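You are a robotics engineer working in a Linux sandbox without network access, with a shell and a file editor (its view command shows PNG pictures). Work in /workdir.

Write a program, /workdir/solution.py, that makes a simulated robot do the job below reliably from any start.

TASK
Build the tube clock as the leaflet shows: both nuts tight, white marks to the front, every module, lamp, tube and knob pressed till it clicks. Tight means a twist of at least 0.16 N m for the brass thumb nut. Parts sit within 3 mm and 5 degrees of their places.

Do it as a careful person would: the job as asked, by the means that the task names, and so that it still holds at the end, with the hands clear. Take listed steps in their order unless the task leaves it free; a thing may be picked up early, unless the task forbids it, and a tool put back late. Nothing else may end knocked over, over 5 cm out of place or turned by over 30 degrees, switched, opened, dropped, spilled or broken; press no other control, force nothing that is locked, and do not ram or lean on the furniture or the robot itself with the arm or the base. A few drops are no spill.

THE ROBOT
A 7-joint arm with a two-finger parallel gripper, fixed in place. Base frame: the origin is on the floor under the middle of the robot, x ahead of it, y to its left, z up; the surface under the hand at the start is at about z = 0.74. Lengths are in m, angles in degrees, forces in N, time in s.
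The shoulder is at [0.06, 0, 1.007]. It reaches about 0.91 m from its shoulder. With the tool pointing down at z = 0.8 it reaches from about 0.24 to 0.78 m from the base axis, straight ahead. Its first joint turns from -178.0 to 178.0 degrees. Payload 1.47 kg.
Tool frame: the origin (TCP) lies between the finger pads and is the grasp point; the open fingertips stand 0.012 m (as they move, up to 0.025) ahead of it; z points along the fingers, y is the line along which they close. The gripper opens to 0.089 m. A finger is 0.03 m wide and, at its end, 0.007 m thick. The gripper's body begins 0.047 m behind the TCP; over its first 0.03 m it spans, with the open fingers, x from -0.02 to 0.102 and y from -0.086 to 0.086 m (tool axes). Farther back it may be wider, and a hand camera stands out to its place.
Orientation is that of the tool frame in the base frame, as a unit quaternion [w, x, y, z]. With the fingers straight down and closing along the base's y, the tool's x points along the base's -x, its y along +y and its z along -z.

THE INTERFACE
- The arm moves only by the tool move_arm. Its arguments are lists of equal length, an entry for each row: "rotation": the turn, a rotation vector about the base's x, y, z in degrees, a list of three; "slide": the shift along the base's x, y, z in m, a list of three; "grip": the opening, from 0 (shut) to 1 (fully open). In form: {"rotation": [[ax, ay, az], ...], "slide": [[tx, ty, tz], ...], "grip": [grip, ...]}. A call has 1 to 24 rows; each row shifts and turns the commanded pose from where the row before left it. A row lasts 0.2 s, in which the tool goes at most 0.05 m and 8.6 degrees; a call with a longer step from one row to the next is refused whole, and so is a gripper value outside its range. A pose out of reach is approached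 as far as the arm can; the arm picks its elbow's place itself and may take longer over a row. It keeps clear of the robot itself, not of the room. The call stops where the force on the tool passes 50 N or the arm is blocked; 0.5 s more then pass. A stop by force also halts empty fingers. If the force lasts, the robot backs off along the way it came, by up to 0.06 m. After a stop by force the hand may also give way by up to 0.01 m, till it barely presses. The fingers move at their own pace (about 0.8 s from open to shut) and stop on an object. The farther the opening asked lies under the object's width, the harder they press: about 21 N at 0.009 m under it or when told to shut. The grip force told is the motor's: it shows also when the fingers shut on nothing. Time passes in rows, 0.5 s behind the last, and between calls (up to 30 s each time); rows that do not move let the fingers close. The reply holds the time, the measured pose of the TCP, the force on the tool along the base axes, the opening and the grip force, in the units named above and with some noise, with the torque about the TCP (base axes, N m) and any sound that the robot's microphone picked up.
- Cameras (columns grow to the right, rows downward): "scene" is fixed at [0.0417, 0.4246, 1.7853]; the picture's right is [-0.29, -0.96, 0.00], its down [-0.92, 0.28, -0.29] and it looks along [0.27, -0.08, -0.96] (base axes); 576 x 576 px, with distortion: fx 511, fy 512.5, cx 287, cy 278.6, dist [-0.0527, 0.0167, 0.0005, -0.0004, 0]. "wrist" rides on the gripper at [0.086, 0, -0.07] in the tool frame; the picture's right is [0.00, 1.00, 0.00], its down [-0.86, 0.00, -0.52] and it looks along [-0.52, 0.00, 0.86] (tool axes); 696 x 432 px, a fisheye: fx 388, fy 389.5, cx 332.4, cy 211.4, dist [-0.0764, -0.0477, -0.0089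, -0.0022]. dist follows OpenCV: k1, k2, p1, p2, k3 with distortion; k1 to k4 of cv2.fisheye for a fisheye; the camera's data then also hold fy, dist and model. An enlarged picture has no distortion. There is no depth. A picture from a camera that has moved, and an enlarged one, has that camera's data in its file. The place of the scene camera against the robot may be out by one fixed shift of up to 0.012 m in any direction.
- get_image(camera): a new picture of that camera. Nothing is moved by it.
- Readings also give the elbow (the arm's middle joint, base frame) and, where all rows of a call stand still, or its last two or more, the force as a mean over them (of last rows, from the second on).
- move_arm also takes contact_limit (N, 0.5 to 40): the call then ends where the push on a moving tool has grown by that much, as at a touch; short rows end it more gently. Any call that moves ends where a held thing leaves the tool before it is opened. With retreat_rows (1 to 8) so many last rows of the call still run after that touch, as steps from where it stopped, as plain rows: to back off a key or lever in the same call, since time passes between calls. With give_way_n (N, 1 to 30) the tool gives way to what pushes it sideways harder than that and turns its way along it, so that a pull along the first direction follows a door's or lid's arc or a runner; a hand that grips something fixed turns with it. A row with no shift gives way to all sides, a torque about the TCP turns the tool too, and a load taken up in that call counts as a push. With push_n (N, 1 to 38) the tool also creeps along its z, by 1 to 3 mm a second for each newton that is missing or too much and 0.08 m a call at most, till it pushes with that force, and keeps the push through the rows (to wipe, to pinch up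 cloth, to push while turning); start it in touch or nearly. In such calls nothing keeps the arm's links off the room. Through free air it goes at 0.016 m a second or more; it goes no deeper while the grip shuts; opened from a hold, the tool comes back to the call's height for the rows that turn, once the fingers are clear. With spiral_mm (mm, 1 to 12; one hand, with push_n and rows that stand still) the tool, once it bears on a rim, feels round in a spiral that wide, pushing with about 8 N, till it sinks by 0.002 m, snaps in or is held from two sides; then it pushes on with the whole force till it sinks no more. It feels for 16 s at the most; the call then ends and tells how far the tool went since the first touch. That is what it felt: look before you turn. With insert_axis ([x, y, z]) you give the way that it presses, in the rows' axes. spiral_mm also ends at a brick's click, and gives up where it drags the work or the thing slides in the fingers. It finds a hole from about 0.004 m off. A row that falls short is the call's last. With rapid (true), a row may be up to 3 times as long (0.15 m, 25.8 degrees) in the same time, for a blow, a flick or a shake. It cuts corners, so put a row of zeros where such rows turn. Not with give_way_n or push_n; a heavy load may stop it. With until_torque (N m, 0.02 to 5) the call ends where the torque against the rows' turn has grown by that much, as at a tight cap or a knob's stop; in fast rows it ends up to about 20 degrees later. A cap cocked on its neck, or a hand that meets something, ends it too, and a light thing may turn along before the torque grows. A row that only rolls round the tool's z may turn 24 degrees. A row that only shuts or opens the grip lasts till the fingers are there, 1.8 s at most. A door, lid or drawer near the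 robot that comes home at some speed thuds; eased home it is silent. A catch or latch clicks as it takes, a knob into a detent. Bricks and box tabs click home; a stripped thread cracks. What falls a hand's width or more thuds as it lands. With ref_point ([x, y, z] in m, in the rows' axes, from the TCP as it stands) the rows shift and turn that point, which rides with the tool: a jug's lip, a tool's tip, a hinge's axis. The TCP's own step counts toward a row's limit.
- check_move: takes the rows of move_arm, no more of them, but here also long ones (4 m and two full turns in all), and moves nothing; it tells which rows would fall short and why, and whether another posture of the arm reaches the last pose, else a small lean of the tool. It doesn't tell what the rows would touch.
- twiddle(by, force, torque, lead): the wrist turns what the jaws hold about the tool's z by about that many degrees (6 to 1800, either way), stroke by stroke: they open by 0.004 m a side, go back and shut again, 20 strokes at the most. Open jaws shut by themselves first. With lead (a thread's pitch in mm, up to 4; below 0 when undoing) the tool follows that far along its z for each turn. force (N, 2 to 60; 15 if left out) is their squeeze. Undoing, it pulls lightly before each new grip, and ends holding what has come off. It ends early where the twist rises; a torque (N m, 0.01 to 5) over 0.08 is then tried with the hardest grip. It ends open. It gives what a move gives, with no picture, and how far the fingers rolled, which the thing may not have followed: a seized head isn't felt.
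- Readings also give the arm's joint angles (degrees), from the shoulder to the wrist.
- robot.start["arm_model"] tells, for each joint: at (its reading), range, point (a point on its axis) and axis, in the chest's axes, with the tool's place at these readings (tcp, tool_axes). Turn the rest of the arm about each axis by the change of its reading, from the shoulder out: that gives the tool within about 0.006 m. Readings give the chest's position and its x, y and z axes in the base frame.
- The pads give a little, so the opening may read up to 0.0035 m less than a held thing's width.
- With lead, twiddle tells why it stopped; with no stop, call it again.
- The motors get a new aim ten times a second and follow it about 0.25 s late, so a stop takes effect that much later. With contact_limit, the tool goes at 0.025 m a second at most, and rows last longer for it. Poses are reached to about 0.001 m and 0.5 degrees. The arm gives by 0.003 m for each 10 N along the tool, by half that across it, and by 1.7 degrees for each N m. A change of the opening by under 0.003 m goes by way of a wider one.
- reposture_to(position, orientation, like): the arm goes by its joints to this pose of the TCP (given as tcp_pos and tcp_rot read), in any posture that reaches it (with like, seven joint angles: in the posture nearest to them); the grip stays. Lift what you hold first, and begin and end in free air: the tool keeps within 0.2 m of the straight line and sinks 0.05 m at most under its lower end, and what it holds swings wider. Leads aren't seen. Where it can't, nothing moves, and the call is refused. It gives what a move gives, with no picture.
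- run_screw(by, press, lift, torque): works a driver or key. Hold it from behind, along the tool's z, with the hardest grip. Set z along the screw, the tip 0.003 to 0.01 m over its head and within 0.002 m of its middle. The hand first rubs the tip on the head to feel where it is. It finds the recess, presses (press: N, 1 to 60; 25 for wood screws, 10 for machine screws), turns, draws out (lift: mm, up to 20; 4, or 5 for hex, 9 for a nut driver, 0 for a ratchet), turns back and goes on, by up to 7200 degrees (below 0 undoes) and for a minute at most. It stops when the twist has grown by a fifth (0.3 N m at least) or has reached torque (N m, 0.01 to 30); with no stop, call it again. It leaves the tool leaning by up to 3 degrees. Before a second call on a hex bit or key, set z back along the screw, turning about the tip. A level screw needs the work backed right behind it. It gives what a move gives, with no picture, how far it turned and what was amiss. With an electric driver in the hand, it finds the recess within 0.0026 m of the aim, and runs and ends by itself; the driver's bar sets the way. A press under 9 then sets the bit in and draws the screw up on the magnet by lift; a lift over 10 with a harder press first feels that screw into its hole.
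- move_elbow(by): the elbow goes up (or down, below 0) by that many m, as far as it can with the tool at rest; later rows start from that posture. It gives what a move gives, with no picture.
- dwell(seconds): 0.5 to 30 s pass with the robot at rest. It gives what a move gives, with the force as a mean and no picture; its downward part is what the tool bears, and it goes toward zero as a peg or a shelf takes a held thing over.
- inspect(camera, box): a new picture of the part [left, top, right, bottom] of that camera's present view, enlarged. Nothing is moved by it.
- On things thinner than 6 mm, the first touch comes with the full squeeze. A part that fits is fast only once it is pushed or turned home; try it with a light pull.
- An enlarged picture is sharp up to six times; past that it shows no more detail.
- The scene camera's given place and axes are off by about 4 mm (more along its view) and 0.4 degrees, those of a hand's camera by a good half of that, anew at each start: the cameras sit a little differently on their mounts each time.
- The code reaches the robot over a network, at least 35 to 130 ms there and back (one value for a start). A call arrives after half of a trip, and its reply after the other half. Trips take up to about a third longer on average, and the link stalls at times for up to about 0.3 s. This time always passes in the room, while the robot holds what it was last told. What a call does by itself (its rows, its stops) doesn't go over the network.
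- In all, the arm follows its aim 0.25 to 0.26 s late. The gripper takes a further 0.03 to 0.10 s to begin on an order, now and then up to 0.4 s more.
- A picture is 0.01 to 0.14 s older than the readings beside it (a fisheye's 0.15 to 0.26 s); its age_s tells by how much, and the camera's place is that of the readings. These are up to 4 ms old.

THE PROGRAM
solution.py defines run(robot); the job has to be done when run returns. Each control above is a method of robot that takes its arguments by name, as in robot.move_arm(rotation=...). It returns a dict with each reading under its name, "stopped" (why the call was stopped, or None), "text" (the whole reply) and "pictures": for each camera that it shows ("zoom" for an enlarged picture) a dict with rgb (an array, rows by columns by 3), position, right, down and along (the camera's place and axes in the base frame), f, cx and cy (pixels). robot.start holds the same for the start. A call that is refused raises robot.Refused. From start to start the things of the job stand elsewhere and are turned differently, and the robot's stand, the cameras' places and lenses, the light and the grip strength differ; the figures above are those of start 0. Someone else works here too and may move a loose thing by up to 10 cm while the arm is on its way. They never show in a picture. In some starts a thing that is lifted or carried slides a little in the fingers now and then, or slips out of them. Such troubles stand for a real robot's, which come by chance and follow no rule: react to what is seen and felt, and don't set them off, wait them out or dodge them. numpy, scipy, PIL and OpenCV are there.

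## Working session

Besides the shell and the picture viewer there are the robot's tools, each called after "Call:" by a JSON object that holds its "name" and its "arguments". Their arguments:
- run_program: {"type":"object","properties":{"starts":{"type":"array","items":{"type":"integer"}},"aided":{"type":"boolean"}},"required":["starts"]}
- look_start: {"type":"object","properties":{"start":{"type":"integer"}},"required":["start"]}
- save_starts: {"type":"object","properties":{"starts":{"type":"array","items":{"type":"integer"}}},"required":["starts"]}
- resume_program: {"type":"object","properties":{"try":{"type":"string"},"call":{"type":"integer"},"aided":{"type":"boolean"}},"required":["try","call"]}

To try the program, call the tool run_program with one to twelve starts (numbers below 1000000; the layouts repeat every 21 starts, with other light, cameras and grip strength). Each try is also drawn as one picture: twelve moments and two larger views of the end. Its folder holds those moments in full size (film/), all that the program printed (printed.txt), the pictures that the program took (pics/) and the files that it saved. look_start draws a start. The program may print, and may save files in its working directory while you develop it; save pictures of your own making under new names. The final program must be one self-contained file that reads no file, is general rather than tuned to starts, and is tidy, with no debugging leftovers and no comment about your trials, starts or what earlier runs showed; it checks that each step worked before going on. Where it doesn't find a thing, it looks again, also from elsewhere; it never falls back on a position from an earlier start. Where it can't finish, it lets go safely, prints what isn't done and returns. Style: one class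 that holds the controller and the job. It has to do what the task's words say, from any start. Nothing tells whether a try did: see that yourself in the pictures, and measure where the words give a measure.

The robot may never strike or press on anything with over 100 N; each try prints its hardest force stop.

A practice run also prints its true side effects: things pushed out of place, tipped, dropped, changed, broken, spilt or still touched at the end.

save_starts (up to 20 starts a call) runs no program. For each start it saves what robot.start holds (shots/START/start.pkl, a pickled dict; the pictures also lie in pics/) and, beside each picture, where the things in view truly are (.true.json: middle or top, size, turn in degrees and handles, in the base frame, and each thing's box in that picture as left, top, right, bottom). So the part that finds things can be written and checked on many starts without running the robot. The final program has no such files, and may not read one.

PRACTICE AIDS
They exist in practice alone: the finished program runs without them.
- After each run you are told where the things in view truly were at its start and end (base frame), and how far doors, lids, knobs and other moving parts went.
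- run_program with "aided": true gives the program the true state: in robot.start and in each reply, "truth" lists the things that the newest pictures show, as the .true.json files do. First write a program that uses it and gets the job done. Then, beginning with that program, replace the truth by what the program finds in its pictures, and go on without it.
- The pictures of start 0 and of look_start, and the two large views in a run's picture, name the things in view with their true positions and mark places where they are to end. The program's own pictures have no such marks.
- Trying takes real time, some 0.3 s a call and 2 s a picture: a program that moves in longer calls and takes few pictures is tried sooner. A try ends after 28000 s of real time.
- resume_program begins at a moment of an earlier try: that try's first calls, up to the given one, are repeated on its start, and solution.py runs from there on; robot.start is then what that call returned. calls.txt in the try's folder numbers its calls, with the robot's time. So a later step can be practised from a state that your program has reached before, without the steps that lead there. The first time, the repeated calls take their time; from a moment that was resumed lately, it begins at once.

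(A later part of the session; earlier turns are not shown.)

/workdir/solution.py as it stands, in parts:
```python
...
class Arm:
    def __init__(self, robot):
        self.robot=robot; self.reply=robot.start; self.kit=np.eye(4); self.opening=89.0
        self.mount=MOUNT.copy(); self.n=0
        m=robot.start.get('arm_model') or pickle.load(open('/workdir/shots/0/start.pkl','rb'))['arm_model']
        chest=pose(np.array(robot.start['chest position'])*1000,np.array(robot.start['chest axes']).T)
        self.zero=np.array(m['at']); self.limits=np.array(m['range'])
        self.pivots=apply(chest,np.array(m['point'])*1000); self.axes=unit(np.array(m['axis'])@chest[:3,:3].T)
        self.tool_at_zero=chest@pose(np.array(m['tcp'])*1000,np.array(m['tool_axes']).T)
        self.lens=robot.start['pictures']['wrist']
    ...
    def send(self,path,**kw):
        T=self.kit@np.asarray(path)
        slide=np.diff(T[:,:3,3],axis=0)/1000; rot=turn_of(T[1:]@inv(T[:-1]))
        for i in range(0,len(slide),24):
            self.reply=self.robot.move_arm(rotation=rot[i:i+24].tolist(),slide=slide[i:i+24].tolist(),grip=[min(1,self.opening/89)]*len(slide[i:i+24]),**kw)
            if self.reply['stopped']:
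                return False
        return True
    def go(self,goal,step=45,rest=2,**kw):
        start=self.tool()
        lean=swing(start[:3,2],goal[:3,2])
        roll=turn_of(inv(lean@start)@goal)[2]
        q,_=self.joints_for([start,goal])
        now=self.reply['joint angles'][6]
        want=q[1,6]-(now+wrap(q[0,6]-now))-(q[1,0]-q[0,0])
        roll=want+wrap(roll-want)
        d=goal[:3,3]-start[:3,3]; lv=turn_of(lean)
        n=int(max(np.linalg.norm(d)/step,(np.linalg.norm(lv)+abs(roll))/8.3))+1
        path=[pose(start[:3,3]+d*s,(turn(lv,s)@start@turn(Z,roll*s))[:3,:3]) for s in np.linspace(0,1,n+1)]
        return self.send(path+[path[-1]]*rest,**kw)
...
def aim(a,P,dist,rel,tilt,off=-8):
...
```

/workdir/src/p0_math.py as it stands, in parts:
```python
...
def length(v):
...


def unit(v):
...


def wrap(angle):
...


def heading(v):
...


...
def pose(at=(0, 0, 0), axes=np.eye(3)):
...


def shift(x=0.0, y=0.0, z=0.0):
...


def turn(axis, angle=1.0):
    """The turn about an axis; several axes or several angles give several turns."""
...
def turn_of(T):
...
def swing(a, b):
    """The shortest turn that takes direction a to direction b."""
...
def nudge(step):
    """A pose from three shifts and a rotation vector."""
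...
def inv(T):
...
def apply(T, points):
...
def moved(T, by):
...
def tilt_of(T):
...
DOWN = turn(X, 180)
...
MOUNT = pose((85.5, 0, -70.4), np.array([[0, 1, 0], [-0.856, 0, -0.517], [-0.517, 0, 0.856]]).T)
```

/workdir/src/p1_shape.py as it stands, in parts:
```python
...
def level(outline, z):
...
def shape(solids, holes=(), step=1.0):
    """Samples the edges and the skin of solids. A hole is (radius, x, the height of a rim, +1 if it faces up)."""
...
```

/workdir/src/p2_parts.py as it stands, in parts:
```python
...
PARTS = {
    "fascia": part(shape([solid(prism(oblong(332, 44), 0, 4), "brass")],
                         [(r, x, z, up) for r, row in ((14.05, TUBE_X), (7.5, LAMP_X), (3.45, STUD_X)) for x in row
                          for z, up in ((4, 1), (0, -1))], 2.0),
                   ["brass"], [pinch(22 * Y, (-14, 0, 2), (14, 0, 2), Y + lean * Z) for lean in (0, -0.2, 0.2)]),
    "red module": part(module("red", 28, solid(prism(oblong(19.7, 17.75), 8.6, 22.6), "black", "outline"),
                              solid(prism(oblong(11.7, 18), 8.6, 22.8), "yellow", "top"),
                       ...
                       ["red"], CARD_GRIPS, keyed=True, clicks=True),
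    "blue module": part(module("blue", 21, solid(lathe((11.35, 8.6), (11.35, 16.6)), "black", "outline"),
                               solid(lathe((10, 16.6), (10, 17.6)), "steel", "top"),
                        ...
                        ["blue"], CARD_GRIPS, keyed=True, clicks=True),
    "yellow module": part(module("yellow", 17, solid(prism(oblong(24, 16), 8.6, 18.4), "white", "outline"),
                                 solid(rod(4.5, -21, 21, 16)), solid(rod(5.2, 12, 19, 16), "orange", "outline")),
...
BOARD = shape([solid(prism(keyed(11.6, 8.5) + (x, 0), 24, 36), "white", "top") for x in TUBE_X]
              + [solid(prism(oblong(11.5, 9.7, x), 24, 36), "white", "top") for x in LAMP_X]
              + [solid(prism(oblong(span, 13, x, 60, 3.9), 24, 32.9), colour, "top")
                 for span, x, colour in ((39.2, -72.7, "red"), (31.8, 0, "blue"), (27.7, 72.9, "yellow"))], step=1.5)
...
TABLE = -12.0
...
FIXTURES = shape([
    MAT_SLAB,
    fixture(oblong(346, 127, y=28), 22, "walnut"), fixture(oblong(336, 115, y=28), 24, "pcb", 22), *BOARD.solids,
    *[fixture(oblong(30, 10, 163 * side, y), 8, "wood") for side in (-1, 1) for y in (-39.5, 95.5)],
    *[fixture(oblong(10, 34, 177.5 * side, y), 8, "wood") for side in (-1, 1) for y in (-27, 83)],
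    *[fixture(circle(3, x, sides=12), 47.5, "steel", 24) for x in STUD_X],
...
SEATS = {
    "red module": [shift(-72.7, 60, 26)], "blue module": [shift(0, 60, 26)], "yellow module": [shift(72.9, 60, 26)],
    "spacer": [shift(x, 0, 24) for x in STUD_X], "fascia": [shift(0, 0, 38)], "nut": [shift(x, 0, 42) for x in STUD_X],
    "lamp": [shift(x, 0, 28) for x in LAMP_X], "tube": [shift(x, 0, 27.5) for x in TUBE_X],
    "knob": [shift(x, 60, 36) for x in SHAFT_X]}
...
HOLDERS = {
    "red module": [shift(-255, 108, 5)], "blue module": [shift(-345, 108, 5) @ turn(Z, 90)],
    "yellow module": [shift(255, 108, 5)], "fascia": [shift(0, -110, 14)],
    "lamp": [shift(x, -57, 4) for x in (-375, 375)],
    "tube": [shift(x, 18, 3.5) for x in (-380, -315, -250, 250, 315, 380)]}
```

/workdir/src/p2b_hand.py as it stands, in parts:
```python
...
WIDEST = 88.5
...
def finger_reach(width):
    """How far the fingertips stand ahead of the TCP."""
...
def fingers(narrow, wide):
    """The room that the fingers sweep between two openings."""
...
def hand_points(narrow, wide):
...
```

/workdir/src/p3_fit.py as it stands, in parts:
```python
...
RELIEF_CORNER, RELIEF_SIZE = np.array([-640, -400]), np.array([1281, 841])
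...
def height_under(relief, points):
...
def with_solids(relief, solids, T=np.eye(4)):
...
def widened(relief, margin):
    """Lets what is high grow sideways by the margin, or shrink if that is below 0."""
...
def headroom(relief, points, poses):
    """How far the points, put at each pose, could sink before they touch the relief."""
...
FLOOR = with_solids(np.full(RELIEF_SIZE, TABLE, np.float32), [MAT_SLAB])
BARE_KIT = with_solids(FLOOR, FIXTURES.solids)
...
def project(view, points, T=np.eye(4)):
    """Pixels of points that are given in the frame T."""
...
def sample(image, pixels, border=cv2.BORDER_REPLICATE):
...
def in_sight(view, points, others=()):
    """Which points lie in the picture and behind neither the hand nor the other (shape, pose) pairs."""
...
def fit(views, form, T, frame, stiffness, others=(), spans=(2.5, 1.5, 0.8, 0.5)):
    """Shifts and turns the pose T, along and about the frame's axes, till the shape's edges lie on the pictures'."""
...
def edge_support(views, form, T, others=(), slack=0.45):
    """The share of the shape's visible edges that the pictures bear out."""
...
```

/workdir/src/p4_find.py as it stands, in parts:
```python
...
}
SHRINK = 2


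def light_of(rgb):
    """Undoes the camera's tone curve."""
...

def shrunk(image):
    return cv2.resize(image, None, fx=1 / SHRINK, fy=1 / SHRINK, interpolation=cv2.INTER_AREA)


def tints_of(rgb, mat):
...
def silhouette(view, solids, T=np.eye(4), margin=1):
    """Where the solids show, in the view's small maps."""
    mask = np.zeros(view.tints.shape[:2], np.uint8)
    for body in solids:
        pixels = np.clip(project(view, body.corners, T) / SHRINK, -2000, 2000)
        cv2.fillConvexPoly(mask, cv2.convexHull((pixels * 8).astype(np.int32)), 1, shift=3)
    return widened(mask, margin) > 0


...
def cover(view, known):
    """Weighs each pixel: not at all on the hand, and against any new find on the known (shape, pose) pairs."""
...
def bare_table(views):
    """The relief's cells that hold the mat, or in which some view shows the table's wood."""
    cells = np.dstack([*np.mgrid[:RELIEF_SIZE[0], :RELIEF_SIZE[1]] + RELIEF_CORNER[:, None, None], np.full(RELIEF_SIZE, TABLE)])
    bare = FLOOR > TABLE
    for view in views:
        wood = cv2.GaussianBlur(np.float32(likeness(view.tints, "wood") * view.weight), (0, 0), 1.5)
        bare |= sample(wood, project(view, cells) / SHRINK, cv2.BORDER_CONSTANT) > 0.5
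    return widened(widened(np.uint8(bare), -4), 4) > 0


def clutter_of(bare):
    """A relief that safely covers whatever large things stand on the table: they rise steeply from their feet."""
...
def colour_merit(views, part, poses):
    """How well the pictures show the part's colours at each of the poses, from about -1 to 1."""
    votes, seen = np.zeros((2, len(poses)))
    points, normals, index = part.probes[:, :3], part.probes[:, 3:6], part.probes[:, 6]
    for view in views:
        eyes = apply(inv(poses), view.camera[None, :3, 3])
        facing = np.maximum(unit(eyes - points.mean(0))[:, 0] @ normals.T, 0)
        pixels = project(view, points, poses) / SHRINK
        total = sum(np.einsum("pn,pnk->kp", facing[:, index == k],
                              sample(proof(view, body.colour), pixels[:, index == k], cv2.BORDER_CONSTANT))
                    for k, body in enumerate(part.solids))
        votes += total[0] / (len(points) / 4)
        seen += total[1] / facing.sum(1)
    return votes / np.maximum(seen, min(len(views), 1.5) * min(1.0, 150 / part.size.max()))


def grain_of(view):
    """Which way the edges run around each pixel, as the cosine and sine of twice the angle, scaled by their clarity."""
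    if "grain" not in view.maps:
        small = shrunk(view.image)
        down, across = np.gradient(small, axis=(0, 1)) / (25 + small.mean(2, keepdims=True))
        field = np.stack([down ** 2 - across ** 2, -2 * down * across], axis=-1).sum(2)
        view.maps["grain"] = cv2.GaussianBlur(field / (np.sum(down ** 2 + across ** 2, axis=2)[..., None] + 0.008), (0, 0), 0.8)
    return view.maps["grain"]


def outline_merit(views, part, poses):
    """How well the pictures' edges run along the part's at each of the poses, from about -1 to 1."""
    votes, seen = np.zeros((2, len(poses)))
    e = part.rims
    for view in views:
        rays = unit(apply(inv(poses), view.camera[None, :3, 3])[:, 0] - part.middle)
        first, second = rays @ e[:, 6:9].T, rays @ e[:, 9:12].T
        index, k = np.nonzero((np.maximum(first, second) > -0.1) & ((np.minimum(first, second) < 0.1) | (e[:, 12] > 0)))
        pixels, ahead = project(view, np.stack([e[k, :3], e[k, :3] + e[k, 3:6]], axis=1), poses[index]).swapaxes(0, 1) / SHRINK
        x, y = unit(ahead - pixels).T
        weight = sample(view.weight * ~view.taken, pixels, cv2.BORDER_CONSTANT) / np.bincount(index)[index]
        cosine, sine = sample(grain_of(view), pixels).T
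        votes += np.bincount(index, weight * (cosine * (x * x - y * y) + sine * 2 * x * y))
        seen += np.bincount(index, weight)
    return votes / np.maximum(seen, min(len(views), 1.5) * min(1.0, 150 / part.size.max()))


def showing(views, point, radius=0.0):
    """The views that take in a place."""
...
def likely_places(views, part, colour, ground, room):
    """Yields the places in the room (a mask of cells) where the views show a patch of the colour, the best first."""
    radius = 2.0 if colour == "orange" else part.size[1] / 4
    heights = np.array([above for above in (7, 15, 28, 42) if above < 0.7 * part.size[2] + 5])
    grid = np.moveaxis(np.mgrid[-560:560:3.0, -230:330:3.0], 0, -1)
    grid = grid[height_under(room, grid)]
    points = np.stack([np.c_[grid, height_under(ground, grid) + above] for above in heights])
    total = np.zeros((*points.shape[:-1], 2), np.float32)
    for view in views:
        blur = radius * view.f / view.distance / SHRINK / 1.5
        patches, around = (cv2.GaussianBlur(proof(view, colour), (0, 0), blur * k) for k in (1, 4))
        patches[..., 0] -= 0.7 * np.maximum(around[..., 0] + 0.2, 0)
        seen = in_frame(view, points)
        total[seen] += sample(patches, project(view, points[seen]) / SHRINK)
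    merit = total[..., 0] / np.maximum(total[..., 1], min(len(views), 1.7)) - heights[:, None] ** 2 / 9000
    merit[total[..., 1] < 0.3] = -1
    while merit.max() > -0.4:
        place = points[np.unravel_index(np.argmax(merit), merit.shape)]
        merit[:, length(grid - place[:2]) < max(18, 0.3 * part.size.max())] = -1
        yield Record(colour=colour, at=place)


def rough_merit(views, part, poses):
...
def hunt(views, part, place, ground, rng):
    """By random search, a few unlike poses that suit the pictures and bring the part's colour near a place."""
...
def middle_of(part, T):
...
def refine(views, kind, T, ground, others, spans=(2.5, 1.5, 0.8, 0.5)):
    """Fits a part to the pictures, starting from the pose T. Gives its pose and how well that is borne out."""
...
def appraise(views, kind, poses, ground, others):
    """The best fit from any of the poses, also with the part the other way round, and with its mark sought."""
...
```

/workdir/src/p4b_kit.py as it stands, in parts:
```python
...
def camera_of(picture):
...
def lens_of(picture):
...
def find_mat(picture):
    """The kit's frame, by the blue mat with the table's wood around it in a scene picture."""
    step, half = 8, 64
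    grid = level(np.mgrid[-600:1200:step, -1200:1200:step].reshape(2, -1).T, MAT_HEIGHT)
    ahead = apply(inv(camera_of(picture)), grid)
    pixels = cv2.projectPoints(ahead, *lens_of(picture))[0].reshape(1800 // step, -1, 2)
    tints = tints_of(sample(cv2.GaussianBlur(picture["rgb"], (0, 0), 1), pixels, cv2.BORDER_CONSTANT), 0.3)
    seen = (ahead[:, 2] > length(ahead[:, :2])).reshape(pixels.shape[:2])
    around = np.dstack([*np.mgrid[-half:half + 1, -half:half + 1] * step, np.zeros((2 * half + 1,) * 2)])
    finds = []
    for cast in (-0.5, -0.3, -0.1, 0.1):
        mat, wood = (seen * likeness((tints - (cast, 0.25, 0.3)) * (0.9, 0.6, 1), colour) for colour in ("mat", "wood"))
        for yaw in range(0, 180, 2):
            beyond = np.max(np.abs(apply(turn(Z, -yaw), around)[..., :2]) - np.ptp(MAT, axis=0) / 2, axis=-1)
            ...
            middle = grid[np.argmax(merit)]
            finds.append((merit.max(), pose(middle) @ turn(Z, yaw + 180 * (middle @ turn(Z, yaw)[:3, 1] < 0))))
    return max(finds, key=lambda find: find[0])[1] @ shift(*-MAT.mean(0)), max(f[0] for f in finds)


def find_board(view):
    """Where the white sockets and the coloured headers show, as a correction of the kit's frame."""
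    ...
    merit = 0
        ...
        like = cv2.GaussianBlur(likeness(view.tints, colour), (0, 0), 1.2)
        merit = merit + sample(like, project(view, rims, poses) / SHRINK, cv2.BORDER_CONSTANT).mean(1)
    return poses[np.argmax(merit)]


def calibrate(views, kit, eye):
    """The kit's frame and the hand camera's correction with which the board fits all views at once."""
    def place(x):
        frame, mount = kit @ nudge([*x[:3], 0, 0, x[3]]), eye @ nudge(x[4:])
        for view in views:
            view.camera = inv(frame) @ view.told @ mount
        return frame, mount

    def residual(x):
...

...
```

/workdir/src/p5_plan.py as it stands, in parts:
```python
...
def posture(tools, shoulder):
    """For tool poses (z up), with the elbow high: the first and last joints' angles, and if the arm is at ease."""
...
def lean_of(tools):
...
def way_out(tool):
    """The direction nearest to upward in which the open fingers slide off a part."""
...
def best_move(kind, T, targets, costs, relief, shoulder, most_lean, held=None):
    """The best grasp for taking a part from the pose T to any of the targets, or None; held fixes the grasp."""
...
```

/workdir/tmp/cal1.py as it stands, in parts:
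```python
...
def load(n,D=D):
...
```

```bash
cd /workdir; python - <<'E'
import re
s=open('src/p4b_kit.py').read()
s=s.replace(", max(f[0] for f in finds)","")
s=s.replace("project(view, rims, poses) / SHRINK","on_map(view, rims, poses)")
s=s.replace('''        frame, mount = kit @ nudge([*x[:3], 0, 0, x[3]]), eye @ nudge(x[4:])
        for view in views:
            view.camera = inv(frame) @ view.told @ mount
        return frame, mount
''','''        frame, error = kit @ nudge([*x[:3], 0, 0, x[3]]), eye @ nudge(x[4:])
        for view in views:
            view.camera = corrected(view, frame, error)
        return frame, error
''')
s=s.replace('''def calibrate(''','''def mat_colour(view):
    """The light that the mat sends back: it is the bluest of the large things around the clock."""
    points = level(np.mgrid[-250:250:6, -140:160:6].reshape(2, -1).T, 0)
    points = points[in_sight(view, points, [(FIXTURES, np.eye(4))])]
    light = light_of(sample(view.image, project(view, points)))
    light = light[np.argsort((light[:, 0] + 0.02) / (light[:, 2] + 0.001))]
    return np.median(light[len(light) // 10:len(light) // 2], axis=0)


def corrected(view, kit, eye):
    """A view's camera in the kit's frame, given how far the hand camera is off on its mount."""
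    return inv(kit) @ view.mount @ eye @ inv(view.mount) @ view.told


def calibrate(''')
open('src/p4b_kit.py','w').write(s)
s=open('src/p4_find.py').read()
s=s.replace("SHRINK = 2\n","MAP_SCALE = 1.0\n")
s=s.replace('''def shrunk(image):
    return cv2.resize(image, None, fx=1 / SHRINK, fy=1 / SHRINK, interpolation=cv2.INTER_AREA)
''','''def draw_maps(view, mat):
    """Gives a view its small maps, of about a pixel to the mm: the tints, and the grain of its edges.

    The grain holds the cosine and sine of twice an edge's direction, scaled by how clear the edge is."""
    size = round(len(view.image) * view.distance / view.f)
    small = cv2.resize(view.image, (size, size), interpolation=cv2.INTER_AREA)
    down, across = np.gradient(small, axis=(0, 1)) / (25 + small.mean(2, keepdims=True))
    field = np.stack([down ** 2 - across ** 2, -2 * down * across], axis=-1).sum(2)
    view.grain = cv2.GaussianBlur(field / (np.sum(down ** 2 + across ** 2, axis=2)[..., None] + 0.008), (0, 0), 0.8)
    view.tints, view.maps = tints_of(small, mat), {}


def on_map(view, points, T=np.eye(4)):
    return (project(view, points, T) + 0.5) * (len(view.tints) / len(view.image)) - 0.5
''').replace("MAP_SCALE = 1.0\n","")
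a=s.index('def grain_of('); b=s.index('def outline_merit(')
s=s[:a]+s[b:]
s=s.replace("grain_of(view)","view.grain")
s=s.replace("project(view, body.corners, T) / SHRINK","on_map(view, body.corners, T)")
s=s.replace("project(view, cells) / SHRINK","on_map(view, cells)")
s=s.replace("project(view, points, poses) / SHRINK","on_map(view, points, poses)")
s=s.replace("project(view, np.stack([e[k, :3], e[k, :3] + e[k, 3:6]], axis=1), poses[index]).swapaxes(0, 1) / SHRINK","on_map(view, np.stack([e[k, :3], e[k, :3] + e[k, 3:6]], axis=1), poses[index]).swapaxes(0, 1)")
s=s.replace("project(view, points[seen]) / SHRINK","on_map(view, points[seen])")
s=s.replace("        blur = radius * view.f / view.distance / SHRINK / 1.5\n","").replace("(0, 0), blur * k)","(0, 0), radius * k / 1.5)")
s=s.replace('''        votes += np.bincount(index, weight * (cosine * (x * x - y * y) + sine * 2 * x * y))
        seen += np.bincount(index, weight)''','''        votes += np.bincount(index, weight * (cosine * (x * x - y * y) + sine * 2 * x * y), len(poses))
        seen += np.bincount(index, weight, len(poses))''')
assert 'SHRINK' not in s
open('src/p4_find.py','w').write(s)
E
cat > src/p6_job.py <<'E'


# ---------------------------------------------------------------------------
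# The controller and the job. Poses are in the kit's frame unless noted.
# ---------------------------------------------------------------------------
SURE = 0.42
MOST_LEAN = {"nut": 1, "fascia": 8, "knob": 16, "red module": 35, "blue module": 35, "yellow module": 35}


class Trouble(Exception):
    """A step didn't work out."""


class ClockBuilder:
    def __init__(self, robot):
        self.robot, self.reply = robot, robot.start
        self.rng = np.random.default_rng(0)
        self.wrist = robot.start["pictures"]["wrist"]
        self.kit, self.eye, self.mat = np.eye(4), np.eye(4), None
        self.aim, self.opening = self.tool(), WIDEST
        self.held, self.clicked = None, False
        self.things, self.bare = [], None
        self.clutter = np.maximum(clutter_of(FLOOR > TABLE), 50)

    # ----- The arm -----------------------------------------------------------

    def tool(self):
        w, x, y, z = self.reply["tcp_rot"]
        return inv(self.kit) @ pose(1000 * np.array(self.reply["tcp_pos"]), Rotation.from_quat([x, y, z, w]).as_matrix())

    def width(self):
        return 1000 * self.reply["width"]

    def shoulder(self):
        return apply(inv(self.kit), 1000 * np.array(self.reply["chest position"]) + 60 * X)

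    def inward(self, point):
        return heading(self.shoulder() - point)

    def shift_frame(self, kit):
        self.aim, self.kit = inv(kit) @ self.kit @ self.aim, kit

    def call(self, control, **arguments):
        """Runs a control, keeps track of the commanded pose, and notices a click or the loss of a part."""
        self.reply = getattr(self.robot, control)(**arguments)
        self.clicked |= "snap" in str(self.reply.get("heard"))
        tool = self.tool()
        miss = np.r_[tool[:3, 3] - self.aim[:3, 3], turn_of(tool @ inv(self.aim))]
        share = 1 if self.reply["stopped"] or "push_n" in arguments or length(miss) > 2.5 else 0.3
        self.aim = pose(self.aim[:3, 3] + share * miss[:3], (turn(miss[3:], share) @ self.aim)[:3, :3])
        if self.held and abs(self.width() + 1 - self.held.grip.width) > 4:
            raise Trouble(f"the {self.held.kind} has slipped")
        return not self.reply["stopped"]

    def follow(self, path, **options):
        """Moves the tool through the poses; tells whether it got through without a stop."""
        for start in range(0, len(path), 24):
            poses = self.kit @ np.array([self.aim, *path[start:start + 24]])
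            self.aim = inv(self.kit) @ poses[-1]
            if not self.call("move_arm", rotation=turn_of(poses[1:] @ inv(poses[:-1])).tolist(),
                             slide=(np.diff(poses[:, :3, 3], axis=0) / 1000).tolist(),
                             grip=[self.opening / WIDEST] * (len(poses) - 1), **options):
                return False
        return True

    def move(self, goal, step=25, rest=0, **options):
        return self.follow([*line(self.aim, goal, step), *[goal] * rest], **options)

    def grip(self, opening):
        self.opening = min(opening, WIDEST)
        self.follow([self.aim])

    def travel(self, goal):
        """Takes the tool to a pose: up, across in free air, and down."""
        points = hand_points(round(min(self.opening, self.width())), round(max(self.opening, self.width())))
        if self.held:
            points = np.vstack([points, apply(inv(self.held.grasp), PARTS[self.held.kind].skin[::5, :3])])
        relief = widened(self.relief(), 12)
        for attempt in range(3):
            if abs(self.reply["joint angles"][2]) > 20:
                self.call("move_elbow", by=0.3)
            path = route(self.aim, goal, self.reply["joint angles"][6], self.shoulder())
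            cruise = np.max(path[:, 2, 3] - headroom(relief, points, path)) + 22
            path[:, 2, 3] = np.maximum(path[:, 2, 3], cruise)
            up, down = line(self.aim, path[0], 35), line(path[-1], goal, 25)
            if self.follow([*up, *path, *down, goal, goal]) and length((self.tool() - goal)[:3, 3]) < 4:
                return
        raise Trouble("the arm didn't get to its place")

    # ----- Looking -----------------------------------------------------------

    def relief(self, without=None):
        """Everything that the hand has to keep clear of."""
        return np.maximum(self.ground(without), self.clutter)

    def ground(self, without=None):
        """Everything that a part may rest on."""
        ground = BARE_KIT
        for form, T in self.known(without):
            ground = with_solids(ground, form.solids, T)
        return ground

    def known(self, without=None):
        return [(PARTS[thing.kind], thing.T) for thing in self.things if thing is not without]

    def others(self, without=None):
        return [(FIXTURES, np.eye(4)), *self.known(without)]

    def look(self, point, size, without=None):
        """An enlarged picture of the place around a point, size mm wide, from where the hand is."""
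        tool, frame = self.tool(), np.array(self.wrist["rgb"].shape[1::-1])
        ahead = apply(inv(tool @ MOUNT), point)
        half = np.clip(self.wrist["f"] * size / length(ahead) / 2, 36, frame[1] / 2 - 1)
        pixel = np.clip(cv2.fisheye.projectPoints(ahead[None, None], *lens_of(self.wrist))[0].ravel(), half, frame - half)
        box = [int(pixel[k] + side * int(half)) for side in (-1, 1) for k in (0, 1)]
        picture = self.robot.inspect(camera="wrist", box=box)["pictures"]["zoom"]
        view = Record(image=cv2.GaussianBlur(np.float32(picture["rgb"]), (0, 0), 1), f=picture["f"],
                      centre=np.array([picture["cx"], picture["cy"]]), distance=length(ahead), told=camera_of(picture),
                      mount=self.kit @ tool @ MOUNT, hand=[(fingers(round(self.width()), round(self.width())), tool)])
        view.camera = corrected(view, self.kit, self.eye)
        self.mat = mat_colour(view) if self.mat is None else self.mat
        draw_maps(view, self.mat)
        cover(view, self.known(without))
        return view

    def view(self, point, size, distance, side, tilt, without=None):
        """Looks at a point from as near as can be to the wished distance, side and tilt from the vertical."""
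        self.opening = WIDEST
        self.travel(viewpoint(np.asarray(point, float), distance, side, tilt, self.relief(without), self.shoulder()))
        return self.look(point, size, without)

    def locate_clock(self):
        """Finds the mat from afar, then the board from close by, which also calibrates the hand camera."""
        picture = self.robot.start["pictures"]["scene"]
        for attempt in range(3):
            self.shift_frame(find_mat(picture))
            middle, self.mat = np.array([0, 25, 30.0]), None
            views = [self.view(middle, 360, 380, self.inward(middle) + 30 - 40 * attempt, 30)]
            self.shift_frame(self.kit @ find_board(views[0]))
            for x, distance, side, tilt in ((-60, 190, 70, 46), (60, 200, 150, 22), (-60, 270, -140, 30),
                                            (60, 190, -75, 46), (0, 200, -35, 22)):
                views.append(self.view(middle + x * X, 160, distance, self.inward(middle) + side, tilt))
            kit, eye = calibrate(views, self.kit, np.eye(4))
            if edge_support(views, BOARD, np.eye(4)) > 0.5:
                self.shift_frame(kit)
                self.eye = eye
                return
            self.travel(moved(self.aim, (150 - 300 * attempt, -100, 150)))
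            picture = self.robot.get_image(camera="scene")["pictures"]["scene"]
        raise Trouble("the clock wasn't found")

    def survey(self, turned=0):
        """Looks over the whole mat and its surroundings, and finds all loose parts anew."""
        spots = [np.array([x, y * flip, 0.0]) + 28 * Y for x, flip in ((-385, 1), (-130, -1), (130, 1), (385, -1))
                 for y in (-103, 103)]
        views = [self.view(spot, 300, 370, self.inward(spot) + side + turned, 30 - abs(turned) / 4)
                 for side, order in ((-30, spots), (30, spots[::-1])) for spot in order]
        self.things = [thing for thing in self.things if thing.done]
        if self.bare is None:
            self.bare = bare_table(views)
        self.take_stock(views)

    def missing(self, kind):
        return len(SEATS[kind]) - sum(thing.kind == kind for thing in self.things)

    def is_vacant(self, kind, T):
        middle = middle_of(PARTS[kind], T)
        return all(length(middle_of(PARTS[thing.kind], thing.T) - middle) > 11 + 9 * (thing.kind == kind)
                   for thing in self.things if "fascia" not in (kind, thing.kind) or kind == thing.kind)

    def add(self, find, views):
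        self.things.append(find)
        for view in views:
            cover(view, self.known())

    def take_stock(self, views):
        """Adds the missing parts that the views show: first those in holders or on the clock, then all others."""
        for view in views:
            cover(view, self.known())
        for kind, part in PARTS.items():
            for T in HOLDERS.get(kind, []) + [moved(seat, 4 * Z) for seat in SEATS[kind] if self.mat is None]:
                near = showing(views, middle_of(part, T), 0.4 * part.size.max())
                if near and self.missing(kind) and self.is_vacant(kind, T) and colour_merit(near, part, T[None]) > -0.2:
                    find = appraise(near, kind, [T], self.ground(), self.others())
                    if find.support > SURE:
                        self.add(find, views)
        for kind in PARTS:
            while self.missing(kind) and self.seek(views, kind):
                self.clutter = clutter_of(self.bare | (widened(self.ground(), 4) > FLOOR))

    def seek(self, views, kind):
        """Adds one more part of a kind, if the views show one. Doubtful finds get a closer look."""
        part, ground, doubtful = PARTS[kind], self.ground(), []
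        room = (widened(widened(np.uint8(self.bare), 45), -49) > 0) | (widened(FLOOR, 24) > TABLE)
        places = itertools.zip_longest(*[likely_places(views, part, colour, ground, room) for colour in part.colours])
        for place in itertools.islice(filter(None, itertools.chain.from_iterable(places)), 8):
            near = showing(views, place.at, 0.4 * part.size.max())
            poses = hunt(near, part, place, ground, self.rng)
            find = appraise(near, kind, poses, ground, self.others()) if len(poses) else None
            if find and self.is_vacant(kind, find.T):
                if find.support > SURE:
                    self.add(find, views)
                    return True
                doubtful.append(find)
        for find in sorted(doubtful, key=lambda find: -find.support)[:3]:
            if find.support > 0.18 and self.examine(find) and self.is_vacant(kind, find.T):
                self.add(find, views)
                return True
        return False

    def examine(self, thing):
        """Looks at a loose part from close by, and from more sides till it is sure. Gives the views, if it is there."""
        kind, part, views = thing.kind, PARTS[thing.kind], []
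        ground, others, find = self.ground(thing), self.others(thing), thing
        for turned in (0, -90, -45, 90, 180):
            middle, upright = middle_of(part, find.T), tilt_of(find.T) < 6
            marked = upright and part.keyed and part.is_round
            side = turned + (heading(-thing.T[:3, 1]) if marked else self.inward(middle) + 45)
            size = part.size.max() + (30 if upright else 60)
            views.append(self.view(middle, size, 220 + size / 4, side, 50 if marked else 35, thing))
            find = appraise(views, kind, [find.T, thing.T][:len(views)], ground, others)
            if find.support < 0.5 or not upright:
                place = Record(colour=part.colours[-1], at=middle)
                find = appraise(views, kind, [find.T, *hunt(views, part, place, ground, self.rng)], ground, others)
            upright = tilt_of(find.T) < 6
            if find.support > SURE - 0.03 * len(views) and (upright or len(views) > 1):
                if find.mark > 0.4 or not (upright and part.keyed and part.is_round):
                    vars(thing).update(vars(find))
                    return views
            elif len(views) > 2 or (len(views) > 1 and find.support < 0.2):
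                break
        return None

    def find_again(self, kind, near):
        """Searches around the place where a part was lost, and then all over."""
        if near is not None:
            self.take_stock([self.view(near * (1, 1, 0), 330, 380, self.inward(near) + side, tilt)
                             for side, tilt in ((-45, 32), (0, 15), (45, 32))])
        for turned in (0, 25, -25):
            if self.missing(kind):
                self.survey(turned)

    # ----- Handling ----------------------------------------------------------

    def plan(self, thing, targets, costs, most_lean):
        """The best way to take a part to one of the targets, or None."""
        part, spin = PARTS[thing.kind], np.eye(4)
        if part.is_round and 6 < tilt_of(thing.T) < 174:
            spin = turn(Z, heading(thing.T[2, :2]))
        move = best_move(thing.kind, thing.T @ spin, np.array(targets), np.array(costs, float),
                         widened(self.relief(thing), 2), self.shoulder(), most_lean)
        if move:
            move.kind, move.grasp, move.target = thing.kind, spin @ move.grasp, move.target @ inv(spin)
        return move

    def plan_to_seat(self, thing, seat):
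        part = PARTS[thing.kind]
        if part.keyed and part.is_round and tilt_of(thing.T) > 6:
            return None
        spins = [0] if part.keyed else range(0, 360, 15 if part.is_round else 180)
        return self.plan(thing, [seat @ turn(Z, spin) for spin in spins], [0] * len(spins), MOST_LEAN.get(thing.kind, 23))

    def resting_places(self, thing):
        """Where a part could be put down to be taken anew, and how much would be left to do from there."""
        part, places = PARTS[thing.kind], []
        for holder in HOLDERS.get(thing.kind, []):
            others = [other for other in self.things if other is not thing]
            room = headroom(self.ground(thing), part.skin[part.skin[:, 2] > 9, :3] * (1.2, 1.2, 1), holder) if part.keyed else 1
            if room > 0:
                away = length((holder - thing.T)[:2, 3]) / 1000
                places += [(holder @ turn(Z, spin), away) for spin in range(0, 360, 15 if part.is_round else 180)]
        rests = part.rests[np.unique(np.round(tilt_of(part.rests) / 4), return_index=True)[1]] if part.is_round else part.rests
        for spot in free_spots(self.relief(thing), self.shoulder(), part.size.max() / 2):
            for rest, yaw in itertools.product(rests, range(0, 360, 15)):
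                T, tilt = moved(turn(Z, yaw) @ rest, spot), tilt_of(rest)
                awry = abs(abs(wrap(heading(T[:3, 2]) - self.inward(spot))) - 75) / 60 * (10 < tilt < 170)
                if tilt < tilt_of(thing.T) + 35 and not (part.keyed and tilt < 10):
                    places.append((T, 1 + tilt / 20 + 3 * (tilt > 10) + awry + self.rng.random() / 4))
        return places

    def pick(self, thing, views, move):
        """Takes hold of a part, after a last look from just above it."""
        part = PARTS[thing.kind]
        goal = thing.T @ move.grasp
        tips = apply(goal, finger_reach(move.grip.width) * Z)
        above = max(28, apply(thing.T, part.corners)[:, 2].max() + 10 - tips[2]) * way_out(goal)
        self.opening = min(move.grip.width + 2 * move.gap, WIDEST)
        self.travel(moved(goal, above))
        view, others = self.look(middle_of(part, thing.T), part.size.max() + 30, thing), self.others(thing)
        T = refine([view, *views], thing.kind, thing.T, self.ground(thing), others, (2, 1.2, 0.8, 0.5)).T
        if edge_support([view], part, T, others, 0.7) < 0.25:
            raise Trouble(f"the {thing.kind} is no longer where it was")
        thing.T, goal = T, T @ move.grasp
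        self.move(moved(goal, above - 10 * unit(above)))
        self.move(goal, 5, contact_limit=4)
        if length((self.tool() - goal)[:3, 3]) > 3:
            raise Trouble(f"the fingers met something on their way to the {thing.kind}")
        self.grip(0)
        if abs(self.width() + 1 - move.grip.width) > 4:
            raise Trouble(f"the fingers didn't close on the {thing.kind}")
        off = inv(goal) @ self.tool()
        move.grasp = move.grasp @ nudge([off[0, 3], 0, off[2, 3], 0, turn_of(off)[1], 0])
        self.things = [other for other in self.things if other is not thing]
        self.held = move

    def carried(self):
        return self.tool() @ inv(self.held.grasp)

    def check_hold(self):
        """Sees whether the held part has slid or turned between the pads."""
        part, tool, T = PARTS[self.held.kind], self.tool(), self.carried()
        view = self.look(middle_of(part, T), part.size.max() + 40)
        T = slid(view, part, T, tool @ shift(z=finger_reach(self.held.grip.width) - 6), self.others())
        self.held.grasp = inv(T) @ tool

    def bring(self, target):
        """Takes the held part over its target and lowers it till it touches."""
        part = PARTS[self.held.kind]
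        above = 10 - min(0, headroom(widened(self.ground(), 3), part.skin[:, :3], target))
        self.travel(moved(target, above * Z) @ self.held.grasp)
        self.check_hold()
        self.move(moved(target, (above - 4) * Z) @ self.held.grasp, 8)
        self.clicked = False
        self.move(moved(target, -2 * Z) @ self.held.grasp, 4, contact_limit=3)

    def height_over(self, target):
        return (self.carried() - target)[2, 3]

    def push(self, force, path, **options):
        self.follow(path, push_n=force, insert_axis=[0, 0, -1], **options)

    def insert(self, target, clicks):
        """Brings the held part into its hole or onto its stud, feeling for the way where it doesn't go in."""
        def is_home():
            return self.clicked if clicks else self.height_over(target) < 1.5

        force = 14 if clicks else 5
        for attempt in range(2):
            self.bring(target)
            if not is_home():
                self.push(force, [self.aim] * 9)
            if not is_home():
                self.push(max(force, 8), [self.aim] * 3, spiral_mm=3 + attempt)
            if not is_home():
                axis = pose(target[:3, 3])
                rocking = axis @ turn(Z, 5 * np.sin(np.arange(1, 17) * np.pi / 4) * (self.held.kind != "fascia")) @ inv(axis)
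                self.push(force + 5, rocking @ self.aim)
            if is_home():
                return
            self.move(moved(self.aim, (25 - self.height_over(target)) * Z), 6)
        raise Trouble(f"the {self.held.kind} didn't go home")

    def screw_on(self, seat):
        """Starts the held nut on its thread and turns it tight."""
        seat = seat @ turn(Z, posture(seat @ self.held.grasp, self.shoulder()).last + 130)
        for attempt in range(3):
            self.bring(seat)
            self.push(3, self.aim @ turn(Z, np.arange(1, 12) * 20.0))
            start = self.aim
            if not self.move(moved(start, 5 * Z), 1, contact_limit=4):
                self.move(start)
                break
        else:
            raise Trouble("the nut didn't take on its thread")
        held, self.held = self.held, None
        for attempt in range(8):
            self.call("twiddle", by=1080, force=20, torque=0.25, lead=1.0)
            self.aim, self.opening = self.tool(), self.width()
            if self.reply["stopped"]:
                break
        self.grip(0)
        self.held = held
        tight = not self.follow(self.aim @ turn(Z, np.arange(1, 13) * 1.5), until_torque=0.2)
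        if not tight or self.height_over(seat) > 2.5:
            raise Trouble("the nut isn't tight")

    def release(self, target):
        """Lets go of the held part and draws the hand away; the part is noted to be at the target."""
        held, self.held = self.held, None
        thing = Record(kind=held.kind, T=target, done=False)
        self.things.append(thing)
        self.grip(held.grip.width + 2 * held.gap)
        tips = apply(self.aim, finger_reach(held.grip.width) * Z)
        rise = max(28, apply(target, PARTS[held.kind].corners)[:, 2].max() + 10 - tips[2])
        self.move(moved(self.aim, rise * way_out(self.aim)), 10, rest=2)
        return thing

    def lift(self):
        if not self.move(moved(self.aim, 16 * Z), 4, contact_limit=15):
            raise Trouble(f"the {self.held.kind} is stuck")

    def put_down(self, target):
        if any(length((target - holder)[:3, 3]) < 1 for holder in HOLDERS.get(self.held.kind, [])):
            self.insert(target, False)
        else:
            self.bring(target)
        self.release(target)

    def rearrange(self, thing, views):
        """Stands a part in a holder, or lays it down in the open so that it can be taken better."""
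        places = self.resting_places(thing)
        move = self.plan(thing, *zip(*places), 68) if places else None
        if not move:
            raise Trouble(f"the {thing.kind} can't be taken as it lies")
        self.pick(thing, views, move)
        self.lift()
        self.put_down(move.target)

    def recover(self):
        """Gets the hand empty and free."""
        if self.opening == 0 and self.width() > 3 and self.held:
            held, self.held = self.held, None
            self.move(moved(self.aim, 30 * Z), 6, contact_limit=15)
            spot = free_spots(self.relief(), self.shoulder(), 40)[0]
            self.travel(pose(spot + 130 * Z, self.aim[:3, :3]))
            self.move(pose(spot + 28 * Z, self.aim[:3, :3]), 5, contact_limit=3)
        self.held = None
        self.grip(max(self.opening, self.width() + 8))
        self.move(moved(self.aim, max(0, min(60, 140 - self.aim[2, 3])) * way_out(self.aim)), 10)

    # ----- The job -----------------------------------------------------------

    def loose(self, kind):
        return [thing for thing in self.things if thing.kind == kind and not thing.done]

    def attempt(self, thing, seat=None):
        """One try at bringing a part to its seat, or nearer to that. Tells whether it is seated now."""
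        part, near = PARTS[thing.kind], middle_of(PARTS[thing.kind], thing.T)
        try:
            views = self.examine(thing)
            if not views:
                self.things = [other for other in self.things if other is not thing]
                raise Trouble(f"the {thing.kind} isn't where it was")
            move = None if seat is None else self.plan_to_seat(thing, seat)
            if not move:
                self.rearrange(thing, views)
                return False
            self.pick(thing, views, move)
            self.lift()
            if thing.kind == "nut":
                self.screw_on(move.target)
            else:
                self.insert(move.target, part.clicks)
            self.release(move.target).done = True
            self.confirm(self.things[-1])
            return True
        except Trouble as trouble:
            print(f"Trying again: {trouble}.")
            carrying = self.held is not None
            self.recover()
            if self.missing(thing.kind):
                self.find_again(thing.kind, self.tool()[:3, 3] if carrying else near)
            return False

    def confirm(self, thing):
        part = PARTS[thing.kind]
        view = self.look(middle_of(part, thing.T), part.size.max() + 30, thing)

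    def tidy(self):
        """Stands up the tubes and lamps that lie about, the highest first, so that they are out of the way."""
        for attempt in range(10):
            fallen = [thing for thing in self.loose("tube") + self.loose("lamp") if tilt_of(thing.T) > 6]
            if fallen:
                self.attempt(max(fallen, key=lambda thing: middle_of(PARTS[thing.kind], thing.T)[2] + 15 * attempt * self.rng.random()))

    def install(self, kind, seat):
        for attempt in range(8):
            if not self.loose(kind):
                self.find_again(kind, None)
            if not self.loose(kind):
                raise Trouble(f"no {kind} was found")
            thing = min(self.loose(kind), key=lambda thing: length((thing.T - seat)[:2, 3]) + 100 * attempt * self.rng.random())
            if self.attempt(thing, seat):
                return
        raise Trouble(f"a {kind} couldn't be put in place")

    def build(self):
        self.locate_clock()
        self.survey()
        self.tidy()
        for kind, seats in SEATS.items():
            for seat in seats:
                self.install(kind, seat)

    def run(self):
        try:
            self.build()
        except (Trouble, self.robot.Refused) as trouble:
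            print(f"Giving up: {trouble}.")
            self.recover()
        self.move(moved(self.aim, max(0, 180 - self.aim[2, 3]) * Z))
        left = [kind for kind, seats in SEATS.items() if sum(thing.done for thing in self.things if thing.kind == kind) < len(seats)]
        print("Not done: " + ", ".join(left) + "." if left else "The clock is built.")


def run(robot):
    ClockBuilder(robot).run()
E
cat >> src/p5_plan.py <<'E'


def free_spots(relief, shoulder, radius):
    """A few places on the mat with that much room around them, in easy reach; the roomiest first."""
    cells = np.dstack(np.mgrid[:RELIEF_SIZE[0], :RELIEF_SIZE[1]]) + RELIEF_CORNER
    room = cv2.distanceTransform(np.uint8(relief == 0), cv2.DIST_L2, 5)
    open_air = cv2.distanceTransform(np.uint8(relief < 30), cv2.DIST_L2, 5)
    merit = np.minimum(room, radius + 25) + np.minimum(open_air, 100) / 3 - np.abs(length(cells - shoulder[:2]) - 470) / 12
    merit[room < min(radius + 4, 0.9 * room.max())] = -np.inf
    spots = []
    while len(spots) < 3 and np.isfinite(merit.max()):
        spots.append(np.r_[cells[np.unravel_index(np.argmax(merit), merit.shape)], 0.0])
        merit[length(cells - spots[-1][:2]) < 90] = -np.inf
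    return spots


def viewpoint(point, distance, side, tilt, relief, shoulder):
    """The tool pose nearest to the wished one that is in reach and in free air, and from which the point shows."""
    turned, tilted, farther, rolled = np.array(list(itertools.product(
        (0, 15, -15, 30, -30, 50, -50, 75, -75, 110, -110, 150, -150), (0, -8, 8, -18, 18), (1, 1.25, 1.6), (0, 30, -30, 65, -65)))).T
    cameras = pose(point) @ turn(Z, side + turned) @ turn(Y, tilt + tilted) @ pose(np.outer(distance * farther, Z))
    tools = cameras @ turn(Z, rolled - 90) @ DOWN @ turn(X, -5) @ inv(MOUNT)
    rays = point + unit(cameras[:, None, :3, 3] - point) * np.arange(20, 180, 4)[:, None]
    cost = (np.abs(turned) / 20 + np.abs(tilted) / 8 + 5 * farther + np.abs(rolled) / 40
            + 4 * np.any(rays[..., 2] < height_under(relief, rays), axis=1))
    order = [k for k in np.argsort(cost) if posture(tools[k], shoulder).at_ease]
    room = widened(relief, 12)
    for k in order:
        if headroom(room, hand_points(round(WIDEST), round(WIDEST)), tools[k]) > 22:
            return tools[k]
    return None


def line(start, goal, step, roll=0.0):
    """Poses from just after the start to the goal, a row apart. The tool rolls by about the given angle."""
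    lean, way = swing(start[:3, 2], goal[:3, 2]), (goal - start)[:3, 3]
    roll += wrap(turn_of(inv(lean @ start) @ goal)[2] - roll)
    shares = np.linspace(0, 1, int(max(length(way) / step, (length(turn_of(lean)) + abs(roll)) / 8.2)) + 2)[1:]
    return pose(start[:3, 3] + np.outer(shares, way), (turn(turn_of(lean), shares) @ start @ turn(Z, roll * shares))[:, :3, :3])


def route(start, goal, last_joint, shoulder):
    """Poses from the start to the goal along which the arm stays at ease and its last joint within range."""
    def leg(a, b, last):
        here, there = posture(a, shoulder), posture(b, shoulder)
        return line(a, b, 45, there.last - (last + wrap(here.last - last)) - wrap(there.first - here.first))

    path = leg(start, goal, last_joint)
    if not posture(path, shoulder).at_ease[2:-2].all():
        middle = (start + goal)[:3, 3] / 2 - shoulder
        middle[:2] *= np.clip(length(middle[:2]), 380, 580) / length(middle[:2])
        last = np.clip((last_joint + posture(goal, shoulder).last) / 2, -140, 140)
        via = pose(shoulder + middle) @ turn(Z, heading(middle) - last) @ DOWN
        path = [*leg(start, via, last_joint), *leg(via, goal, last)]
    return np.array([start, *path])
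E
cat >> src/p4_find.py <<'E'


def slid(view, part, T, pads, others):
    """The pose of a held part, which may have slid between the pads (a frame like the tool's) or turned about them."""
    steps = np.mgrid[-6:7:1.5, :1, -6:13:1.5, :1, -24:25:3, :1].reshape(6, -1).T
    poses = pads @ nudge(steps) @ inv(pads) @ T
    guess = poses[np.argmax(rough_merit([view], part, poses) - 0.006 * length(steps * (1, 0, 1, 0, 0.4, 0)))]
    fits = [fit([view], part, start, pads, (3, 100, 3, 1e5, 0.3, 1e5), others, (1.5, 1, 0.6, 0.5)) for start in (T, guess)]
    supports = [edge_support([view], part, option, others) for option in (T, *fits)]
    SLID_LOG.append((T, fits, supports, pads))
    return (T, *fits)[np.argmax(np.array(supports) - (0, 0.05, 0.1))]


SLID_LOG = []
E
cat > src/dev_tail.py <<'E'


# ===== DEV =====
import pickle, time, os, traceback
np.set_printoptions(precision=1, suppress=True, linewidth=200)
Base = ClockBuilder
def pf(kind, T): return '%s %s tilt %.0f yaw %.0f' % (kind, middle_of(PARTS[kind], T), tilt_of(T), heading(T[:3, 0]))
class ClockBuilder(Base):
    def __init__(self, robot):
        self.ncall = 0; self.nview = 0; self.logf = open('log.txt', 'a'); self.t0 = time.time()
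        if 'arm_model' in robot.start: super().__init__(robot)
        else:
            vars(self).update(pickle.load(open('/workdir/tmp/resume.pk', 'rb'))); self.robot, self.reply = robot, robot.start
            for t in self.things: pass
    def log(self, *a): print('%4d %5.0f' % (self.ncall, self.reply['clock']), *a, file=self.logf, flush=True)
    def checkpoint(self):
        d = {k: v for k, v in vars(self).items() if k not in ('robot', 'logf', 'reply', 't0')}
        pickle.dump(d, open('state_%d.pk' % self.ncall, 'wb'))
    def call(self, control, **kw):
        self.ncall += 1
        try: return super().call(control, **kw)
        finally:
            r = self.reply; T = self.tool(); opt = {k: v for k, v in kw.items() if k not in ('rotation', 'slide', 'grip', 'insert_axis')}
            extra = {k[:30]: str(v)[:90] for k, v in r.items() if k not in ('stopped', 'text', 'clock', 'tcp_pos', 'tcp_rot', 'wrist_force', 'ft_torque', 'width', 'grip_force', 'joint angles', 'elbow', 'chest position', 'chest axes', 'pictures', 'truth', 'mean force') and not k.startswith('joints allow') and not k.startswith('stopped in')}
            self.log('   .', control[:6], len(kw.get('slide', [])), opt or '', T[:3, 3], 'lean %.0f' % lean_of(T), 'F', np.array(r['wrist_force']) @ self.kit[:3, :3], 'Mz %.2f' % r['ft_torque'][2], 'w %.1f' % self.width(), 'q', np.round(r['joint angles']).astype(int), (r['stopped'] or '')[:75], extra or '',
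                     ('part %s' % self.carried()[:3, 3]) if self.held else '')
    def look(self, point, size, without=None):
        self.ncall += 1; real = self.robot.inspect; got = {}
        class R:
            def inspect(_, **k): got['r'] = real(**k); return got['r']
        keep, self.robot = self.robot, R()
        try: v = super().look(point, size, without)
        finally: self.robot = keep
        v.name = self.ncall; self.truth = got['r'].get('truth', [])
        pickle.dump(dict(f=v.f, centre=v.centre, distance=v.distance, told=v.told, mount=v.mount, camera=v.camera, width=self.width(), tool=v.hand[0][1], mat=self.mat, kit=self.kit, eye=self.eye, point=point,
                         things=[(t.kind, t.T, t is without) for t in self.things], held=self.held and (self.held.kind, self.carried()), truth=self.truth), open('view_%d.pk' % self.ncall, 'wb'))
        near = sorted(self.truth, key=lambda t: length(apply(inv(self.kit), 1000 * np.array(t['centre'])) - point))[:1] if size < 380 and size != 300 else []
        self.log('  look', np.array(point), size.__round__(), *['TRUE %s %s tilt %s' % (t['name'], apply(inv(self.kit), 1000 * np.array(t['centre'])), t['tilt']) for t in near])
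        return v
    def locate_clock(self):
        super().locate_clock(); self.log('KIT', self.kit[:3, 3], '%.2f' % heading(self.kit[:3, 0]), 'eye', self.eye[:3, 3], turn_of(self.eye) * 10, 'mat', self.mat * 100); self.checkpoint()
    def add(self, find, views):
        self.log(' ADD', pf(find.kind, find.T), 'sup %.2f mark %.2f' % (find.support, find.mark)); super().add(find, views)
    def examine(self, thing):
        self.log(' EXAMINE', pf(thing.kind, thing.T)); v = super().examine(thing)
        self.log(' SEEN' if v else ' NOT SEEN', pf(thing.kind, thing.T), 'sup %.2f mark %.2f views %d' % (getattr(thing, 'support', 0), getattr(thing, 'mark', 0), len(v or []))); return v
    def plan(self, thing, *a):
        t = time.process_time(); m = super().plan(thing, *a)
        if m: G = thing.T @ m.grasp; H = m.target @ m.grasp
        self.log(' PLAN %.1fs' % (time.process_time() - t), *(['cost %.2f w %.0f gap %.1f' % (m.cost, m.grip.width, m.gap), 'tip', apply(m.grasp, finger_reach(m.grip.width) * Z), 'lean %.0f -> %.0f cam %.0f -> %.0f' % (lean_of(G), lean_of(H), heading(G[:3, 0]), heading(H[:3, 0])), 'to', pf(thing.kind, m.target)] if m else ['none'])); return m
    def pick(self, thing, *a):
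        super().pick(thing, *a); self.log(' PICKED', pf(thing.kind, thing.T))
    def check_hold(self):
        super().check_hold(); T, fits, sup, pads = SLID_LOG[-1]
        self.log(' HOLD', pf(self.held.kind, T), 'sup', np.array(sup) * 100, *[np.r_[(inv(pads) @ F @ inv(T) @ pads)[[0, 2], 3], turn_of(inv(pads) @ F @ inv(T) @ pads)[1]] for F in fits], '=>', pf(self.held.kind, self.carried()))
    def attempt(self, thing, seat=None):
        self.checkpoint(); self.log('ATTEMPT', thing.kind, None if seat is None else seat[:3, 3], 'real %.0f' % (time.time() - self.t0)); ok = super().attempt(thing, seat); self.log('RESULT', ok); return ok
    def recover(self):
        self.log('RECOVER', traceback.format_exc().strip().split('\n')[-1]); super().recover()
    def build(self):
        if self.bare is None:
            if self.mat is None: self.locate_clock()
            self.survey()
        self.tidy()
        for kind, seats in SEATS.items():
            for seat in seats:
                if not any(t.done and t.kind == kind and length((t.T - seat)[:3, 3]) < 3 for t in self.things): self.install(kind, seat)
        self.checkpoint()
E
cat > mk.sh <<'E'
#!/bin/bash
cd /workdir/src; cat p0_math.py p1_shape.py p2_parts.py p2b_hand.py p3_fit.py p4_find.py p4b_kit.py p5_plan.py p6_job.py $1 > ../solution.py; cd ..; python -c "import solution" && wc -l solution.py
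E
chmod +x mk.sh; ./mk.sh dev_tail.py
```

```text
1632 solution.py
```

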